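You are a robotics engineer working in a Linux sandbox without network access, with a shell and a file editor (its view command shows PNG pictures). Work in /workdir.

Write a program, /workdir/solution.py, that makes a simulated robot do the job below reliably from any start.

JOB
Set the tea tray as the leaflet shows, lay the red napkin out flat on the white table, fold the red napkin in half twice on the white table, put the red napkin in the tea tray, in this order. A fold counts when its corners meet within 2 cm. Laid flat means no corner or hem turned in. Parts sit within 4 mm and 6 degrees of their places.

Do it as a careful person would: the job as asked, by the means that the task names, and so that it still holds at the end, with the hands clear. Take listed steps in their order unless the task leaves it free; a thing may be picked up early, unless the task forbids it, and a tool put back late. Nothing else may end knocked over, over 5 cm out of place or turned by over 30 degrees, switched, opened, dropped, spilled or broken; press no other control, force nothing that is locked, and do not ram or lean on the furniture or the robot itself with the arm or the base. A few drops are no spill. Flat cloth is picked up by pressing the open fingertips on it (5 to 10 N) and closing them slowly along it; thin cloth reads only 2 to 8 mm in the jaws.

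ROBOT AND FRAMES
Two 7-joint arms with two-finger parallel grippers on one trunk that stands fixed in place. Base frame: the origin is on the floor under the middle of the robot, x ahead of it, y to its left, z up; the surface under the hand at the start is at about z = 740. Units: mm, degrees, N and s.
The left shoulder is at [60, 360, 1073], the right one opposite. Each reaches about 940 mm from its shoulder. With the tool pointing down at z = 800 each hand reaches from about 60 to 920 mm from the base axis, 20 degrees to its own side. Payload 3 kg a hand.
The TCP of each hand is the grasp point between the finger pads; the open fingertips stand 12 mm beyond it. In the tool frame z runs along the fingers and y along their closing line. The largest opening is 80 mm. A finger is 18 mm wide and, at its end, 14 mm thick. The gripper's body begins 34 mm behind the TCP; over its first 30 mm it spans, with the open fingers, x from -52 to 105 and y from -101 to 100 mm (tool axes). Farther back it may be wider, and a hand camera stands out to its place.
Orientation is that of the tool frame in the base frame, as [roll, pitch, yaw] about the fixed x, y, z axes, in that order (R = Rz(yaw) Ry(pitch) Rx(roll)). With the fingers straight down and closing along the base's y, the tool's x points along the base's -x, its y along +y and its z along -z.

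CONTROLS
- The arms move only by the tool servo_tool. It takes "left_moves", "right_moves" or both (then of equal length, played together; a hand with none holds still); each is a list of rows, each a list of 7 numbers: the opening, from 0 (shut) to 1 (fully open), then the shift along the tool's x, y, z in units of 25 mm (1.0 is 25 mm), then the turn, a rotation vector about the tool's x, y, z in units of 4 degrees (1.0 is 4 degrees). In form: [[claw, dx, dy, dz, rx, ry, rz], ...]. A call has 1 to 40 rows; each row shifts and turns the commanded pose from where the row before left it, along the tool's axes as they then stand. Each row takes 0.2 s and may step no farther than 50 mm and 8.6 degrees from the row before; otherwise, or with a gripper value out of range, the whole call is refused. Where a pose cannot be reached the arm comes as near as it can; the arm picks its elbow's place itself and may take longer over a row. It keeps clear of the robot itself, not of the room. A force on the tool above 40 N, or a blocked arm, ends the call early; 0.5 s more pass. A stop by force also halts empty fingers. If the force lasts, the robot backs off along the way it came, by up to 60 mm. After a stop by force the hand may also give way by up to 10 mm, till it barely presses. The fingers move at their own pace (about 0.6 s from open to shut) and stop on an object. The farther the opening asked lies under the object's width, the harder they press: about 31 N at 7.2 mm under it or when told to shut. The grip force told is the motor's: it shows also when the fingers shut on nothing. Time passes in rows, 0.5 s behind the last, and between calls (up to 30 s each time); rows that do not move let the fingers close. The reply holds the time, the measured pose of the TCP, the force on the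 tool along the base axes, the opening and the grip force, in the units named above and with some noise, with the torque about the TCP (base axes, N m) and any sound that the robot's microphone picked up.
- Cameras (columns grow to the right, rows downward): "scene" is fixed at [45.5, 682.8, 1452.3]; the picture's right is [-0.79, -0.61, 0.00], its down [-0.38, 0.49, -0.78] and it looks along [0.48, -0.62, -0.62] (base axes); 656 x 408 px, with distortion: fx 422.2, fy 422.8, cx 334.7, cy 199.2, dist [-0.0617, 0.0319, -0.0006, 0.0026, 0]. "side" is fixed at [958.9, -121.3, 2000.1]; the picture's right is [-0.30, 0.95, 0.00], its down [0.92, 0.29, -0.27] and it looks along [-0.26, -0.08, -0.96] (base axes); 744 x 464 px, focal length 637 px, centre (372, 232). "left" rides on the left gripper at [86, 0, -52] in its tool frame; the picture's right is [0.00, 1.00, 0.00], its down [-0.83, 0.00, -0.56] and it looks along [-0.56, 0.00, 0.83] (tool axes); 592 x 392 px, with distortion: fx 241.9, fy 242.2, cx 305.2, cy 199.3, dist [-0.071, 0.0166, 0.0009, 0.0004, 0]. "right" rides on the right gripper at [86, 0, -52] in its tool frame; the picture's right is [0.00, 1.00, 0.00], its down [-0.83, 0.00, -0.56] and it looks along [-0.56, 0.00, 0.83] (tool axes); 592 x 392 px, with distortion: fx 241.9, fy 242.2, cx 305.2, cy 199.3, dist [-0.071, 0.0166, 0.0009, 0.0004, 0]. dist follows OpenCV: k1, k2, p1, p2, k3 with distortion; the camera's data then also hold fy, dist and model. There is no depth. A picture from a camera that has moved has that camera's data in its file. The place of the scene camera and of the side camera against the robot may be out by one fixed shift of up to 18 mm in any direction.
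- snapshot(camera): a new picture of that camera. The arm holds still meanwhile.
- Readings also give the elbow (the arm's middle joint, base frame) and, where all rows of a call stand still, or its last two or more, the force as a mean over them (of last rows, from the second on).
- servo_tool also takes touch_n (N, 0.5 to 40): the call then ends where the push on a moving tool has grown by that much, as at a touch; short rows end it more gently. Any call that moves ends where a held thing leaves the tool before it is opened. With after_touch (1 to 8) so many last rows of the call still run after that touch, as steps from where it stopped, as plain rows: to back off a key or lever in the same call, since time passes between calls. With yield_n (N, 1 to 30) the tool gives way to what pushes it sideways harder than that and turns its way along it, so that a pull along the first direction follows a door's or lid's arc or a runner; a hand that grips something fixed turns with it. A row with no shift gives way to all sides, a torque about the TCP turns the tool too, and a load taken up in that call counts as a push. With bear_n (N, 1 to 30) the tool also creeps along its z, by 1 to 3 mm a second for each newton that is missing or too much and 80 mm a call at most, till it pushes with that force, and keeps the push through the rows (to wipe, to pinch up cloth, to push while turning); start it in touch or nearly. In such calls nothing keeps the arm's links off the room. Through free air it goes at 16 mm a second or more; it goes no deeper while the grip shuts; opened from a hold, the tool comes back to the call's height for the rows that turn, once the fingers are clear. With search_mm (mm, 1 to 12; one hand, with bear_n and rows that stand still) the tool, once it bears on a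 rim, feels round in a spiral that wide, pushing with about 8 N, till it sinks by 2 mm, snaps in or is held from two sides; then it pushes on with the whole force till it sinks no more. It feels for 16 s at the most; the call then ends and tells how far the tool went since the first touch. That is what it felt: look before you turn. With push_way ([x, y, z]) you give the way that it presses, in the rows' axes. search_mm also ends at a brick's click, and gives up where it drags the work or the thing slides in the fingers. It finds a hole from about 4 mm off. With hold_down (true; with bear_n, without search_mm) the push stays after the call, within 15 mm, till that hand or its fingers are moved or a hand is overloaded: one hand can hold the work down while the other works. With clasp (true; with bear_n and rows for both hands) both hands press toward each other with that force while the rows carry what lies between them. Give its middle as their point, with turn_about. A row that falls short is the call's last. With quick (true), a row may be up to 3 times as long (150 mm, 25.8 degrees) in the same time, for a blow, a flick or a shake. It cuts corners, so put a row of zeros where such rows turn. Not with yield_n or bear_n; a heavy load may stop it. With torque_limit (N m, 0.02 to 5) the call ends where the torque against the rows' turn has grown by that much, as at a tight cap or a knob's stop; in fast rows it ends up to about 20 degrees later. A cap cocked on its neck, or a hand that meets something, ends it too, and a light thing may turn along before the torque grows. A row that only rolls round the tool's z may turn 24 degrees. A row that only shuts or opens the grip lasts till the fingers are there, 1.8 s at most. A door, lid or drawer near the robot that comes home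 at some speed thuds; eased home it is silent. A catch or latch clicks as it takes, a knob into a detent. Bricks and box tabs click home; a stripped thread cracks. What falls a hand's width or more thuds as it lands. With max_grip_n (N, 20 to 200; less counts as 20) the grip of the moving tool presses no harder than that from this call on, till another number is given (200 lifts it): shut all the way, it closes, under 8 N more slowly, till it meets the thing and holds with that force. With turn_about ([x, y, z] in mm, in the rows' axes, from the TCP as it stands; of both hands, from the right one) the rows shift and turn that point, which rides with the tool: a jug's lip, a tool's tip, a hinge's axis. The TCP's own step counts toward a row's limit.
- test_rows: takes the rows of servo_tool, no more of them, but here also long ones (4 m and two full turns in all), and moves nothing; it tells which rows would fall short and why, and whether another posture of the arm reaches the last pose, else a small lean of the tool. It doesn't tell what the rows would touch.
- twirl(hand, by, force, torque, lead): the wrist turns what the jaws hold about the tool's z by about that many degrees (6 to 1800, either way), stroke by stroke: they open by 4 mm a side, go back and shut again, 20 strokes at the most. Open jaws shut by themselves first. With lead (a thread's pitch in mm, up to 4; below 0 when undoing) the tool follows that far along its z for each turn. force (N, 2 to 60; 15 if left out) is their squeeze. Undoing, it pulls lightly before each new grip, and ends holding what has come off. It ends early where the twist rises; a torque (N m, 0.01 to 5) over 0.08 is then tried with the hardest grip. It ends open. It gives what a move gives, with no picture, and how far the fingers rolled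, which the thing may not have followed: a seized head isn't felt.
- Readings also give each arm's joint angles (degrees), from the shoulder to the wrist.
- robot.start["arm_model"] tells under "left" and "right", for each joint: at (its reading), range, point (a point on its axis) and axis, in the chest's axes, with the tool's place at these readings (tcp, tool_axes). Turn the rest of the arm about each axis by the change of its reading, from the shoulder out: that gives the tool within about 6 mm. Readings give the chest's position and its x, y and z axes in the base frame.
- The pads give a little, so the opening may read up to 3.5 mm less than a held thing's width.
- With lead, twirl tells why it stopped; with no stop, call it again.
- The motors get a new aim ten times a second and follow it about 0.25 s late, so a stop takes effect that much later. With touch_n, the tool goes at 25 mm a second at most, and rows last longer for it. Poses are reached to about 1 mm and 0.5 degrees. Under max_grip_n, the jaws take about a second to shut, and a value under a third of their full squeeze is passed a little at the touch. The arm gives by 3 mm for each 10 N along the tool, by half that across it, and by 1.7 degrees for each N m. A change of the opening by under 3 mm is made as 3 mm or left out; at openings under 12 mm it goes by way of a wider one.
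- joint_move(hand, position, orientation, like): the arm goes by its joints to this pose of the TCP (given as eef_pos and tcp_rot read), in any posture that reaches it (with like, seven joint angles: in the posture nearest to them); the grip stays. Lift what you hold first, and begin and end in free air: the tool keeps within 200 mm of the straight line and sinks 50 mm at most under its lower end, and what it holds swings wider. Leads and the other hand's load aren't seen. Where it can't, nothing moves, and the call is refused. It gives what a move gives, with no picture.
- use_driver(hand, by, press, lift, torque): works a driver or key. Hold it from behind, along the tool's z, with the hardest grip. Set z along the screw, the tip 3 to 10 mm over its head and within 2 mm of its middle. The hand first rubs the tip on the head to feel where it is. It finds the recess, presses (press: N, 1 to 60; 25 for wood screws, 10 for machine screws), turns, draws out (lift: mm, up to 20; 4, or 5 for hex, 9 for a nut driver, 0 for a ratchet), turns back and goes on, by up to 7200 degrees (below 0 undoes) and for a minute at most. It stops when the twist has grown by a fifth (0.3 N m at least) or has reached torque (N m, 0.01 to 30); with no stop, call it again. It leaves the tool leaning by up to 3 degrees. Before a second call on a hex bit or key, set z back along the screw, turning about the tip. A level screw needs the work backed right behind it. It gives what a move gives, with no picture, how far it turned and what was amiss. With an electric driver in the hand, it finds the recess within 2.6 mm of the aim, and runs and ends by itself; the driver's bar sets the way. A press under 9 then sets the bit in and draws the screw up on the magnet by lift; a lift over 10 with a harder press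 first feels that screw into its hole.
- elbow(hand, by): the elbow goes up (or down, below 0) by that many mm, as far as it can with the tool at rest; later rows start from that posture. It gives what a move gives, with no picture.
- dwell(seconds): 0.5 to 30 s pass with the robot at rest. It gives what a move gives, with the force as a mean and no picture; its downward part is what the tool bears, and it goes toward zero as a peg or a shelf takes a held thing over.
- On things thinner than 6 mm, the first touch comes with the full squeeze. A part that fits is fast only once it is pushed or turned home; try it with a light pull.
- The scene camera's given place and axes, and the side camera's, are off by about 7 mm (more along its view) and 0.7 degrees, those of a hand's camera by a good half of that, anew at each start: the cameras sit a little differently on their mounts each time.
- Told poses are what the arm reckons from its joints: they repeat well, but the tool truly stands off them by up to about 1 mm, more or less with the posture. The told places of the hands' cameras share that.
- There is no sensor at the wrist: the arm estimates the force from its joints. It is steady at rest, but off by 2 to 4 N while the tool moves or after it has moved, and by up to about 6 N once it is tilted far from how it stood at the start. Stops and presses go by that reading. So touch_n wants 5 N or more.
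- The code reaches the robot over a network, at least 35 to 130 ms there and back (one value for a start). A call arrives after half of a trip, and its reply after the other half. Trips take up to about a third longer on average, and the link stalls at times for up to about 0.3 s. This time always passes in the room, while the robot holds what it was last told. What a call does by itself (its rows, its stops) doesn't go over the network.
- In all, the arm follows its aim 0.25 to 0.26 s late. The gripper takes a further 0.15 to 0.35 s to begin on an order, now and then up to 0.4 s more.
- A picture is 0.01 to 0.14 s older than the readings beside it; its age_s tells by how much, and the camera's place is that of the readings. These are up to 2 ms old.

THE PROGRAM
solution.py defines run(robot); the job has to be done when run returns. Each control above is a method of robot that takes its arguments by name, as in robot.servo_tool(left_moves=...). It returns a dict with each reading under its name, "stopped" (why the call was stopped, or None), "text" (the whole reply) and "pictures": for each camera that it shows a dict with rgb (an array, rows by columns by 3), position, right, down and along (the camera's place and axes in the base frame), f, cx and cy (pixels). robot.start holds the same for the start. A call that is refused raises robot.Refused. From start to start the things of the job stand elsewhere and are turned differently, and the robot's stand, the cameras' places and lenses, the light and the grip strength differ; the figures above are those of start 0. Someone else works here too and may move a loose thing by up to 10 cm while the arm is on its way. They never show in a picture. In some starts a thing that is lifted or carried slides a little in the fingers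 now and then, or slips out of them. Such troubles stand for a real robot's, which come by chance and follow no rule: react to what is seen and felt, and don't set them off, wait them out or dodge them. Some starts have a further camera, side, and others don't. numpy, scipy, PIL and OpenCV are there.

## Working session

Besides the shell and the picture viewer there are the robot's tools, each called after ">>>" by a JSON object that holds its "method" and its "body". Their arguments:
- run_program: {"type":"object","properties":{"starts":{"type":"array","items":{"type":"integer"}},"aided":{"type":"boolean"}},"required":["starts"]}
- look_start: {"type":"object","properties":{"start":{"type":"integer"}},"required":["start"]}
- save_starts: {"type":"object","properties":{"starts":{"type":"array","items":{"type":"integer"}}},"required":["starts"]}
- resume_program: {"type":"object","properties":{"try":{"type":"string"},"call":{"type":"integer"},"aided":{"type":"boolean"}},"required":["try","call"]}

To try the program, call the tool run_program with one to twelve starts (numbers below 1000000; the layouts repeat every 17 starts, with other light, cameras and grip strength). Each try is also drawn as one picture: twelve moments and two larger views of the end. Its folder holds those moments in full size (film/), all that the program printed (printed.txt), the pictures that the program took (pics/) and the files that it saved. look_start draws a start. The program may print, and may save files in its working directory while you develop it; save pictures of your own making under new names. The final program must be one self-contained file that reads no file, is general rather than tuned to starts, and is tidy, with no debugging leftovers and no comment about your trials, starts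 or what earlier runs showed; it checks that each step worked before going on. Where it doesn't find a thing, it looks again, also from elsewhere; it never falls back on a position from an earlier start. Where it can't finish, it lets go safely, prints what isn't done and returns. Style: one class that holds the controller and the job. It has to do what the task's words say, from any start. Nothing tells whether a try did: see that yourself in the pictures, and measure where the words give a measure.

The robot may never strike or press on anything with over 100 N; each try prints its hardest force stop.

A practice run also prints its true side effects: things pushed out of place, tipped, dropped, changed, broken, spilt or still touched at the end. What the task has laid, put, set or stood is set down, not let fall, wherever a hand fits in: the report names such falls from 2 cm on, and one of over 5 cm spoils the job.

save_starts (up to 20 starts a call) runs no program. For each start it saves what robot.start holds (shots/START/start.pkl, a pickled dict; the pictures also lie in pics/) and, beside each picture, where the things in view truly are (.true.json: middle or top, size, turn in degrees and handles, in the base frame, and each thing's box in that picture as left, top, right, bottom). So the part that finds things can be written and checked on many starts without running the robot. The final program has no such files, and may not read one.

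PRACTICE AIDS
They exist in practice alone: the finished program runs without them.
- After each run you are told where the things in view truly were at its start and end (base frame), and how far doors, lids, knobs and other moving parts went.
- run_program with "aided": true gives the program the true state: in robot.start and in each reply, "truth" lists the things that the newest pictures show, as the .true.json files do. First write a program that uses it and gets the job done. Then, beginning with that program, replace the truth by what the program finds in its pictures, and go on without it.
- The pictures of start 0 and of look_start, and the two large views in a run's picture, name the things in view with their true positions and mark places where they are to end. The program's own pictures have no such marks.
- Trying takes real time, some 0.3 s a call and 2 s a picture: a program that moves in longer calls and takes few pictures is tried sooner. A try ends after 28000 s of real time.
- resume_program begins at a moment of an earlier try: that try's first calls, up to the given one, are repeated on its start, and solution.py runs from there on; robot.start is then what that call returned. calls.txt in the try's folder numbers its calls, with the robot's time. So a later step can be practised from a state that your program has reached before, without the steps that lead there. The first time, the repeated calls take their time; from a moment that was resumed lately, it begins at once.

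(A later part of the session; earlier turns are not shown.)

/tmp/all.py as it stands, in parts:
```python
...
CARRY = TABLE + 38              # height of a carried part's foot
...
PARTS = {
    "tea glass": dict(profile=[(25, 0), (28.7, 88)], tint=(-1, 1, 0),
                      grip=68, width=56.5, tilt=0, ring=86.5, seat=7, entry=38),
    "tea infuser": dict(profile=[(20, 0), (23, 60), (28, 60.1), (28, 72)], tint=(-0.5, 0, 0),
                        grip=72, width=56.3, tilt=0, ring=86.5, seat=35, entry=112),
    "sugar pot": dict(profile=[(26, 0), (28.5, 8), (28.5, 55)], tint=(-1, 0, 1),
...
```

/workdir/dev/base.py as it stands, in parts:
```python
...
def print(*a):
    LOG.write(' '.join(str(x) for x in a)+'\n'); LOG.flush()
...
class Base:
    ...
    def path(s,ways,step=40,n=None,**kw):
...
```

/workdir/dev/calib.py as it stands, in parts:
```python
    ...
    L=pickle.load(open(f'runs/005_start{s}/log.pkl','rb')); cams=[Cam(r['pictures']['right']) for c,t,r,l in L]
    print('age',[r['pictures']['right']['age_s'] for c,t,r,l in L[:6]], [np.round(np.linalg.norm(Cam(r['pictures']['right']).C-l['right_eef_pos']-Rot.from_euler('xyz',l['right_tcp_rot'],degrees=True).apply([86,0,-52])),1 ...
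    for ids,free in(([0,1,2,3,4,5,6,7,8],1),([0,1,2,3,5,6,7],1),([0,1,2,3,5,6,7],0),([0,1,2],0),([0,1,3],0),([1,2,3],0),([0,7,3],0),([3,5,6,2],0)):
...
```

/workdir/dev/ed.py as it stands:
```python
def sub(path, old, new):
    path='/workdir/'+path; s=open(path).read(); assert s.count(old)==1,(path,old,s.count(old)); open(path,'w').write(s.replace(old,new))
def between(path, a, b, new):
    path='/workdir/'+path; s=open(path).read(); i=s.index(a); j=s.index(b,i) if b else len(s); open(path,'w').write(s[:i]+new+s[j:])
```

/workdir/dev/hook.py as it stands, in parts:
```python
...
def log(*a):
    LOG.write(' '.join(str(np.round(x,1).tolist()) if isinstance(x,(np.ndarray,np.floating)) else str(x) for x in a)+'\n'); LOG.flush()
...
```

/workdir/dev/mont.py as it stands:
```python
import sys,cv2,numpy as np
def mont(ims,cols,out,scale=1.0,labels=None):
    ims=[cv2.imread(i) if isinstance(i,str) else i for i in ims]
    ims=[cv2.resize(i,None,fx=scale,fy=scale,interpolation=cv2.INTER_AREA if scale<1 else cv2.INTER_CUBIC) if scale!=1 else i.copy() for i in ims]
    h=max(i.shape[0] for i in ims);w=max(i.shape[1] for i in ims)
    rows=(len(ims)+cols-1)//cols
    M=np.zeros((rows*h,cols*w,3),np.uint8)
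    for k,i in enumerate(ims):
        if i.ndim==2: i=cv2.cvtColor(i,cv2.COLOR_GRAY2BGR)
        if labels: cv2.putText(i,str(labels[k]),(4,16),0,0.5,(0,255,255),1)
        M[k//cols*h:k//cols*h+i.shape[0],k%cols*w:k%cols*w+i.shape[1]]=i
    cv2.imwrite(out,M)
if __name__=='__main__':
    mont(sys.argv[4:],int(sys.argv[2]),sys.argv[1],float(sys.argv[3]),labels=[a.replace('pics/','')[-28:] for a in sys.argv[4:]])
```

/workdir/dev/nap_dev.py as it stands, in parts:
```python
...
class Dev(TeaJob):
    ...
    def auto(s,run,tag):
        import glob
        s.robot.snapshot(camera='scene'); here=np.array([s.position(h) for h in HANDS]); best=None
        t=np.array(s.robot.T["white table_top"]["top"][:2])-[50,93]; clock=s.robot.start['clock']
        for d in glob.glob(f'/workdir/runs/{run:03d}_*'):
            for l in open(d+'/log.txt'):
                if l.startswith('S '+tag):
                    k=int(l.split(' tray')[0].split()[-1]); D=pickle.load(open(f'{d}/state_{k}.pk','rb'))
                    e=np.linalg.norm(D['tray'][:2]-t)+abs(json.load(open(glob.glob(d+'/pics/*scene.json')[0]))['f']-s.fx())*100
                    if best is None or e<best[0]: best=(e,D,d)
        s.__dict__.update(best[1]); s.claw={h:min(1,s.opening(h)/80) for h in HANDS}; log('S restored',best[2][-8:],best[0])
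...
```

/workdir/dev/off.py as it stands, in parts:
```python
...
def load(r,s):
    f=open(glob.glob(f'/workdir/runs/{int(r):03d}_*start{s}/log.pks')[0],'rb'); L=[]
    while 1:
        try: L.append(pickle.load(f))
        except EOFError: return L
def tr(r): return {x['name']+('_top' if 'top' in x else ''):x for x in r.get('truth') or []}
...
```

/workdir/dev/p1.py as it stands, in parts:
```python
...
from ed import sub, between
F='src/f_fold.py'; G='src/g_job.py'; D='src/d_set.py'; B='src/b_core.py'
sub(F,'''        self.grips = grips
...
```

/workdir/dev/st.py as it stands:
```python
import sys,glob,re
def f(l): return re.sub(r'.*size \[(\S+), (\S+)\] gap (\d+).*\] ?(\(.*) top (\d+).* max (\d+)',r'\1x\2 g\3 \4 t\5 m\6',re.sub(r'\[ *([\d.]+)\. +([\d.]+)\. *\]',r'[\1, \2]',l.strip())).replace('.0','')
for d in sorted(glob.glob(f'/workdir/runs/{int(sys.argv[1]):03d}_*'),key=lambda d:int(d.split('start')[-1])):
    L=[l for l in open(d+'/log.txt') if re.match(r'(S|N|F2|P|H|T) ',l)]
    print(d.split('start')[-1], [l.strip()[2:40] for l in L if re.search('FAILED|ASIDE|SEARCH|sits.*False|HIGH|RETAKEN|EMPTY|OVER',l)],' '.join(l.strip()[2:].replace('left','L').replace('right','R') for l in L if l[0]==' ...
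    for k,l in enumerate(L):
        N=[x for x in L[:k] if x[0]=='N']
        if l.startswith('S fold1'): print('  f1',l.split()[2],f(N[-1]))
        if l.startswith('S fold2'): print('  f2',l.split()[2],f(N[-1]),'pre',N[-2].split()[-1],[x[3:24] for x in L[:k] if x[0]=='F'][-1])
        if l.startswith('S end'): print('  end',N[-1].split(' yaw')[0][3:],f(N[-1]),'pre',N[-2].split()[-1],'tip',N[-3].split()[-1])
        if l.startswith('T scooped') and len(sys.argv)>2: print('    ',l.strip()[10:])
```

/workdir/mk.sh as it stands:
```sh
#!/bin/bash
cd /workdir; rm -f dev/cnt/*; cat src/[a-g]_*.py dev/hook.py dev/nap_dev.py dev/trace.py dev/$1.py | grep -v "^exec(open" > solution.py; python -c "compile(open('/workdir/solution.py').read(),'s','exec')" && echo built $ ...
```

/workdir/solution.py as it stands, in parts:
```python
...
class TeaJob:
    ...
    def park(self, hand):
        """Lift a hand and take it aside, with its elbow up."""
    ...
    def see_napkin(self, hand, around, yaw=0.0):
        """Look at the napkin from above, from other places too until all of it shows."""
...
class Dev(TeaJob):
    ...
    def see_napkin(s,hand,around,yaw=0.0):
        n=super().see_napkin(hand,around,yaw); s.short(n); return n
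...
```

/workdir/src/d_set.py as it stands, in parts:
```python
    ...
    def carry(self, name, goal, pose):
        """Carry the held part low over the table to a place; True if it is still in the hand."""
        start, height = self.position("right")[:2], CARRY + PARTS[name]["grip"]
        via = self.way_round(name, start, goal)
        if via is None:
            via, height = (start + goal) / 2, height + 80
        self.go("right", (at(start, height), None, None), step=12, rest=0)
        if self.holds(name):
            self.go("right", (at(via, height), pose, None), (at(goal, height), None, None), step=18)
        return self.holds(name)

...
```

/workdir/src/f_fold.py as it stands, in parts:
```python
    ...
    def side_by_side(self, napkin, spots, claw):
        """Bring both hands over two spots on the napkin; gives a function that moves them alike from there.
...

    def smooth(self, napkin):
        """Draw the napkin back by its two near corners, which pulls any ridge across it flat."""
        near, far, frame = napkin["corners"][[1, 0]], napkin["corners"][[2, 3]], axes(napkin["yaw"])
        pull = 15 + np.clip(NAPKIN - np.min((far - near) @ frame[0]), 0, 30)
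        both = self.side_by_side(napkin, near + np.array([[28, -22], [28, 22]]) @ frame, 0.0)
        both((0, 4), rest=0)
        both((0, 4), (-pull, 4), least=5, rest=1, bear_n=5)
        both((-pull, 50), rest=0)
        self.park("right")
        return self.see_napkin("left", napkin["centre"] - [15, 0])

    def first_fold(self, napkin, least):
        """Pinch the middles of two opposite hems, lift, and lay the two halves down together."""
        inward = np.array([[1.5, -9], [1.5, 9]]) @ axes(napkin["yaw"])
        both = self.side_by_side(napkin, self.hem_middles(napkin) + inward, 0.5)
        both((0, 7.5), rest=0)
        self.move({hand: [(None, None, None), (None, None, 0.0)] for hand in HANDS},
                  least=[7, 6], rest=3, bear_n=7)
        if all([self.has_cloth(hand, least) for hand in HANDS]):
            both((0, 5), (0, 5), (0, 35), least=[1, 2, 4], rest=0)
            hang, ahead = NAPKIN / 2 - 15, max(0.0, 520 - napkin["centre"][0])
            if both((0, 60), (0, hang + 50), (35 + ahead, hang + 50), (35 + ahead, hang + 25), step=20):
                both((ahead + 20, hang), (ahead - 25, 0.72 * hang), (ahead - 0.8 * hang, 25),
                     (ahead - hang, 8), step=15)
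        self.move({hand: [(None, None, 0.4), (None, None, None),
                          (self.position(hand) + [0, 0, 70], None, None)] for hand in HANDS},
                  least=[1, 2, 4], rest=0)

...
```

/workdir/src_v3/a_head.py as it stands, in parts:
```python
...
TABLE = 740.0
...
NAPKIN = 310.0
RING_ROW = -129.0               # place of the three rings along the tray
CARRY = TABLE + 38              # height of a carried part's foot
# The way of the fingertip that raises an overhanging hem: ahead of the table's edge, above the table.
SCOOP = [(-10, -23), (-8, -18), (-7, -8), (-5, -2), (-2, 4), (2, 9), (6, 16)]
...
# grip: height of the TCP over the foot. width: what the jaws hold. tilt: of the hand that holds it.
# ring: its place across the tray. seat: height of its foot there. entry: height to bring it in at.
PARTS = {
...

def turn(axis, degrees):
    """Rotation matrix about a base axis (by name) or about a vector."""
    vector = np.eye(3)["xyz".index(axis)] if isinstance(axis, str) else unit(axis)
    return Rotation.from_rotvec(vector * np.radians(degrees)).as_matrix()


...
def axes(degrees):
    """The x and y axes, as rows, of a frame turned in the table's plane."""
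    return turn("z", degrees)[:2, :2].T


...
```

```bash
cd /workdir/dev && cat > slides.py <<'E'
from off import *
import re,os
n=0
for d in sorted(glob.glob('/workdir/runs/*_start*')):
    if not os.path.exists(d+'/log.pks') or not os.path.exists(d+'/log.txt'): continue
    t=open(d+'/log.txt').read()
    if 'put_in/' not in t: continue
    r,s=d.split('/')[-1].split('_')[0],d.split('start')[-1]
    L=load(r,s); out=[]
    for i,x in enumerate(L):
        if x[1].startswith('put_in') and x[0]=='right':
            T=tr(x[2]); p=np.array(x[3]['right_eef_pos'])
            c=[(np.linalg.norm(np.array(T[k]['centre'][:2])-p[:2]),k) for k in PARTS if k in T]
            if not c or min(c)[0]>40: continue
            k=min(c)[1]; n+=1
            sl=p[2]-PARTS[k]['grip']-(T[k]['centre'][2]-PARTS[k]['profile'][-1][1]/2)
            if abs(sl)>2.5 or T[k]['tilt']>3: out.append(f"{k.split()[-1]} {sl:.0f} t{T[k]['tilt']}")
    ev=[re.sub(r'.*\] (\w+/\w+) right n=(\d+) \[\S+ \S+ (\S+)\].*STOP stopped in row (\d+).*',r'\1 row \4/\2 z\3',l.strip()) for l in t.split('\n') if 'left the' in l or 'leaves' in l]
    f=re.findall(r'P CARRY FAILED (.*)',t)
    if out or ev or f: print(r,s,out,ev[:4],f)
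print(n)
E
python3 slides.py 2>&1 | cut -c1-230
```

```text
050 37 ['infuser 3 t0', 'lid 1 t4'] [] []
050 45 [] ['carry/carry row 4/4 z846.0'] ['tea glass']
061 44 [] ['#91 [186] trial left n=16 [609.7, 328.4, 753.7] [179.9, -0.3, 89.6] F [1.8, -1.4, -0.6] open 5.9 STOP stopped in row 12 (left hand): the held thing left the tool; the commanded pose is now the measured one', '#91 [186]
062 37 ['infuser 4 t0'] [] []
069 34 ['lid 2 t4'] [] []
069 36 [] ['carry/carry row 6/16 z804.6'] ['sugar pot lid']
069 37 ['infuser 4 t0'] [] []
069 41 ['jug 7 t1'] [] []
069 44 [] [] ['tea infuser']
072 55 ['infuser 3 t0'] [] []
072 66 [] [] ['sugar pot']
073 70 ['lid 2 t7'] [] []
073 77 ['lid 3 t0'] [] []
074 85 ['lid 3 t4'] [] []
074 88 ['pot 19 t0'] [] []
074 92 ['jug 7 t1'] ['carry/carry row 18/19 z821.6'] ['sugar pot']
076 100 ['lid 2 t5'] [] []
076 98 ['jug 7 t0'] [] []
094 219 [] ['carry/carry row 4/4 z848.1'] ['tea infuser']
094 221 ['infuser 4 t0', 'pot 10 t57'] [] []
488
```

```bash
cd /workdir && for r in 76 74; do python3 dev/st.py $r | grep " f1" | cut -c1-110; done; cat > dev/sk.py <<'E'
import sys,glob,re,numpy as np
for R in sys.argv[1:]:
  for d in sorted(glob.glob(f'/workdir/runs/{int(R):03d}_*')):
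    L=open(d+'/log.txt').read().split('\n')
    k=[i for i,l in enumerate(L) if l.startswith('S fold1')]
    if not k: continue
    H=[i for i in range(k[0]) if L[i].startswith('H left')][-1]
    def C(l):
        c1=np.array(re.search(r'\| \[ *(-?\d+) +(-?\d+)\]',l).groups(),float); return c1+np.array(re.findall(r'\((-?\d+),(-?\d+),-?\d+\)',l),float)
    b=C([l for l in L[:H] if l.startswith('N')][-1]); a=C([l for l in L[:k[0]] if l.startswith('N')][-1])
    P=[np.array(re.search(r'\[([\d.]+), (-?[\d.]+), [\d.]+\]',l).groups(),float) for l in L[H-3:H] if 'first_fold' in l and '#' in l][-2:]
    u=(b[0]+b[1]-b[2]-b[3]); u/=np.linalg.norm(u); v=np.array([-u[1],u[0]]); F=np.array([u,v])
    w=a[1]+a[2]-a[0]-a[3]; w/=np.linalg.norm(w); G=np.array([[w[1],-w[0]],w])
    print(d[-3:],'pinch-mid L',(F@(P[0]-(b[1]+b[2])/2)).round(),'R',(F@(P[1]-(b[0]+b[3])/2)).round(),'shear %.0f'%(u@(b[1]+b[2]-b[0]-b[3])/2),'c2-c1',(G@(a[2]-a[1])).round(),'c3-c0',(G@(a[3]-a[0])).round())
E
python3 dev/sk.py 76 94
```

```text
  f1 174 160x323 g10 (-22,-312,1) (0,0,2) (-7,9,1) (-31,-304,1) t755 m321
  f1 181 160x322 g9 (-4,-312,2) (0,0,2) (-6,9,1) (-8,-305,1) t754 m321
  f1 167 160x323 g10 (-21,-312,1) (0,0,2) (-6,9,1) (-27,-304,1) t754 m321
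  f1 170 159x323 g10 (-12,-310,1) (0,0,2) (-6,10,1) (-18,-303,1) t754 m320
  f1 156 159x325 g10 (-6,-314,2) (0,0,2) (-5,7,1) (-13,-306,1) t754 m321
  f1 162 159x322 g9 (-14,-313,1) (0,0,2) (-5,7,1) (-20,-305,1) t754 m320
  f1 163 160x321 g10 (-18,-309,3) (0,0,2) (-6,9,1) (-21,-305,1) t754 m318
  f1 176 159x324 g9 (3,-313,2) (0,0,2) (-5,9,1) (-4,-304,1) t755 m322
  f1 159 161x324 g10 (-22,-312,2) (0,0,2) (-5,9,1) (-25,-305,1) t755 m321
  f1 169 160x324 g10 (-10,-313,2) (0,0,2) (-5,8,1) (-16,-306,1) t754 m321
  f1 159 160x322 g11 (-21,-312,2) (0,0,2) (-6,10,1) (-24,-304,1) t754 m322
  f1 173 163x320 g10 (-25,-313,2) (0,0,2) (-5,6,1) (-29,-307,1) t755 m320
  f1 158 160x320 g9 (-19,-310,2) (0,0,2) (-5,9,1) (-23,-305,1) t754 m319
  f1 173 159x322 g9 (-1,-314,2) (0,0,2) (-7,7,1) (-8,-308,1) t755 m321
  f1 170 159x323 g10 (-8,-312,2) (0,0,2) (-6,8,1) (-14,-305,1) t755 m320
  f1 202 160x320 g10 (-12,-312,1) (0,0,2) (-5,10,1) (-17,-303,1) t755 m322
  f1 159 161x325 g10 (-14,-312,2) (0,0,2) (-5,11,1) (-19,-304,1) t755 m323
  f1 149 162x321 g10 (-17,-311,2) (0,0,2) (-5,7,1) (-23,-307,1) t755 m318
  f1 169 159x321 g9 (-12,-312,1) (0,0,2) (-5,10,1) (-17,-304,1) t755 m322
100 pinch-mid L [ 2. -6.] R [ 0. 14.] shear -6 c2-c1 [-6. 10.] c3-c0 [-6.  7.]
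101 pinch-mid L [ 4. -4.] R [ 4. 14.] shear -4 c2-c1 [-5.  7.] c3-c0 [-7.  8.]
102 pinch-mid L [ 2. -5.] R [ 2. 15.] shear -5 c2-c1 [-5.  7.] c3-c0 [-6.  8.]
103 pinch-mid L [ 0. -2.] R [ 3. 16.] shear -2 c2-c1 [-6.  9.] c3-c0 [-3.  4.]
106 pinch-mid L [ 2. -4.] R [ 3. 16.] shear -6 c2-c1 [-5.  9.] c3-c0 [-7.  9.]
111 pinch-mid L [ 2. -2.] R [ 2. 17.] shear -5 c2-c1 [-6.  9.] c3-c0 [-3.  7.]
113 pinch-mid L [ 5. -9.] R [ 4. 13.] shear -6 c2-c1 [-5.  8.] c3-c0 [-6.  7.]
126 pinch-mid L [ 1. -2.] R [ 2. 18.] shear -5 c2-c1 [-7. 10.] c3-c0 [-3.  8.]
t97 pinch-mid L [-1. -4.] R [-0. 15.] shear -6 c2-c1 [-8.  8.] c3-c0 [-10.   7.]
t98 pinch-mid L [ 5. -4.] R [ 4. 15.] shear -6 c2-c1 [-6.  9.] c3-c0 [-4.  7.]
t99 pinch-mid L [ 2. -3.] R [ 2. 18.] shear -6 c2-c1 [-7.  9.] c3-c0 [-7.  8.]
217 pinch-mid L [ 6. -3.] R [ 3. 18.] shear -6 c2-c1 [-5.  9.] c3-c0 [-2.  8.]
218 pinch-mid L [ 1. -5.] R [ 2. 15.] shear -2 c2-c1 [-7. 10.] c3-c0 [-5.  7.]
219 pinch-mid L [ 1. -1.] R [ 3. 19.] shear -2 c2-c1 [-6.  9.] c3-c0 [-4.  7.]
220 pinch-mid L [ 4. -4.] R [ 3. 15.] shear -1 c2-c1 [-6. 10.] c3-c0 [-4.  5.]
222 pinch-mid L [ 3. -6.] R [ 2. 13.] shear -4 c2-c1 [-8.  9.] c3-c0 [-7.  6.]
223 pinch-mid L [ 3. -5.] R [ 3. 14.] shear -3 c2-c1 [-7. 10.] c3-c0 [-5.  7.]
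224 pinch-mid L [ 2. -7.] R [ 2. 12.] shear -3 c2-c1 [-6. 10.] c3-c0 [-5.  4.]
225 pinch-mid L [ 2. -8.] R [ 2. 11.] shear -7 c2-c1 [-6. 11.] c3-c0 [-5.  6.]
226 pinch-mid L [ 2. -2.] R [ 3. 15.] shear -3 c2-c1 [-6.  8.] c3-c0 [-4.  6.]
227 pinch-mid L [ 2. -6.] R [ 1. 14.] shear -4 c2-c1 [-5.  7.] c3-c0 [-7.  6.]
```

```bash
cd /workdir && python3 - <<'E'
import sys; sys.path.insert(0,'dev')
from ed import *
between('src/f_fold.py','    def smooth(','    def first_fold(','''    def smooth(self, napkin):
        """Draw the napkin a little way by its two near or far corners, which pulls any ridge across it flat."""
        near, far, frame = napkin["corners"][[1, 0]], napkin["corners"][[2, 3]], axes(napkin["yaw"])
        sign, corners = (1, far) if napkin["centre"][0] < NEAREST_FOLD else (-1, near)
        pull = sign * (15 + np.clip(NAPKIN - np.min((far - near) @ frame[0]), 0, 30))
        both = self.side_by_side(napkin, corners - np.array([[28 * sign, 22], [28 * sign, -22]]) @ frame, 0.0)
        both((0, 4), rest=0)
        both((0, 4), (pull, 4), least=5, rest=1, bear_n=5)
        both((pull, 50), rest=0)
        self.park("right")
        return self.see_napkin("left", napkin["centre"] + [15 * sign, 0])

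''')
sub('src/f_fold.py','max(0.0, 520 - napkin["centre"][0])','max(0.0, NEAREST_FOLD - napkin["centre"][0])')
sub('src/f_fold.py','"""Draw the napkin a little way by its two near or far corners, which pulls any ridge across it flat."""','"""Draw the napkin a little way by its near or far corners, which pulls any ridge in it flat."""')
sub('src/a_head.py','''CARRY = TABLE + 38              # height of a carried part's foot
''','''NEAREST_FOLD = 520.0            # least x of the napkin's middle at which the elbows leave room to fold it
''')
between('src/a_head.py','# ring: its place across','\n\ndef turn(','''# ring: its place across the tray. Heights of its foot over the table: seat (in its place), entry (as it
# is brought in) and lift (as it is carried: low, yet clear of the tray's rim if it slides in the jaws).
PARTS = {
    "tea glass": dict(profile=[(25, 0), (28.7, 88)], tint=(-1, 1, 0),
                      grip=68, width=56.5, tilt=0, ring=86.5, seat=7, entry=38, lift=38),
    "tea infuser": dict(profile=[(20, 0), (23, 60), (28, 60.1), (28, 72)], tint=(-0.5, 0, 0),
                        grip=72, width=56.3, tilt=0, ring=86.5, seat=35, entry=112, lift=32),
    "sugar pot": dict(profile=[(26, 0), (28.5, 8), (28.5, 55)], tint=(-1, 0, 1),
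                      grip=44, width=57, tilt=-8, ring=0, seat=7, entry=46, lift=46),
    "sugar pot lid": dict(profile=[(23.5, 0), (23.5, 6), (29, 6.1), (29, 9), (7, 15), (8.3, 31.5)],
                          tint=(-1, 0, 1), grip=26, width=16.2, tilt=0, ring=0, seat=56, entry=78, lift=38),
    "milk jug": dict(profile=[(25, 0), (28.5, 22), (21.5, 53), (25.3, 69)], tint=(0, 1, -1),
                     grip=54, width=46.7, tilt=0, ring=-86.5, seat=7, entry=38, lift=38),
}
''')
sub('src/d_set.py','CARRY + PARTS[name]["grip"]','TABLE + PARTS[name]["lift"] + PARTS[name]["grip"]')
E
grep -n CARRY src/*.py; awk 'length>110 {print FILENAME": "FNR": "length}' src/*.py; ./mk.sh e40; sed -n 20,48p solution.py
```

```text
built e40
RING_ROW = -129.0               # place of the three rings along the tray
NEAREST_FOLD = 520.0            # least x of the napkin's middle at which the elbows leave room to fold it
# The way of the fingertip that raises an overhanging hem: ahead of the table's edge, above the table.
SCOOP = [(-10, -23), (-8, -18), (-7, -8), (-5, -2), (-2, 4), (2, 9), (6, 16)]
BODY_BOX = [(-52, -101, -200), (105, 100, -34)]     # the gripper's body in the tool frame

# profile: (radius, height) from the foot up. tint: the mix of red, green and blue that marks the part.
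# grip: height of the TCP over the foot. width: what the jaws hold. tilt: of the hand that holds it.
# ring: its place across the tray. Heights of its foot over the table: seat (in its place), entry (as it
# is brought in) and lift (as it is carried: low, yet clear of the tray's rim if it slides in the jaws).
PARTS = {
    "tea glass": dict(profile=[(25, 0), (28.7, 88)], tint=(-1, 1, 0),
                      grip=68, width=56.5, tilt=0, ring=86.5, seat=7, entry=38, lift=38),
    "tea infuser": dict(profile=[(20, 0), (23, 60), (28, 60.1), (28, 72)], tint=(-0.5, 0, 0),
                        grip=72, width=56.3, tilt=0, ring=86.5, seat=35, entry=112, lift=32),
    "sugar pot": dict(profile=[(26, 0), (28.5, 8), (28.5, 55)], tint=(-1, 0, 1),
                      grip=44, width=57, tilt=-8, ring=0, seat=7, entry=46, lift=46),
    "sugar pot lid": dict(profile=[(23.5, 0), (23.5, 6), (29, 6.1), (29, 9), (7, 15), (8.3, 31.5)],
                          tint=(-1, 0, 1), grip=26, width=16.2, tilt=0, ring=0, seat=56, entry=78, lift=38),
    "milk jug": dict(profile=[(25, 0), (28.5, 22), (21.5, 53), (25.3, 69)], tint=(0, 1, -1),
                     grip=54, width=46.7, tilt=0, ring=-86.5, seat=7, entry=38, lift=38),
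}


def turn(axis, degrees):
    """Rotation matrix about a base axis (by name) or about a vector."""
    vector = np.eye(3)["xyz".index(axis)] if isinstance(axis, str) else unit(axis)
    return Rotation.from_rotvec(vector * np.radians(degrees)).as_matrix()
```

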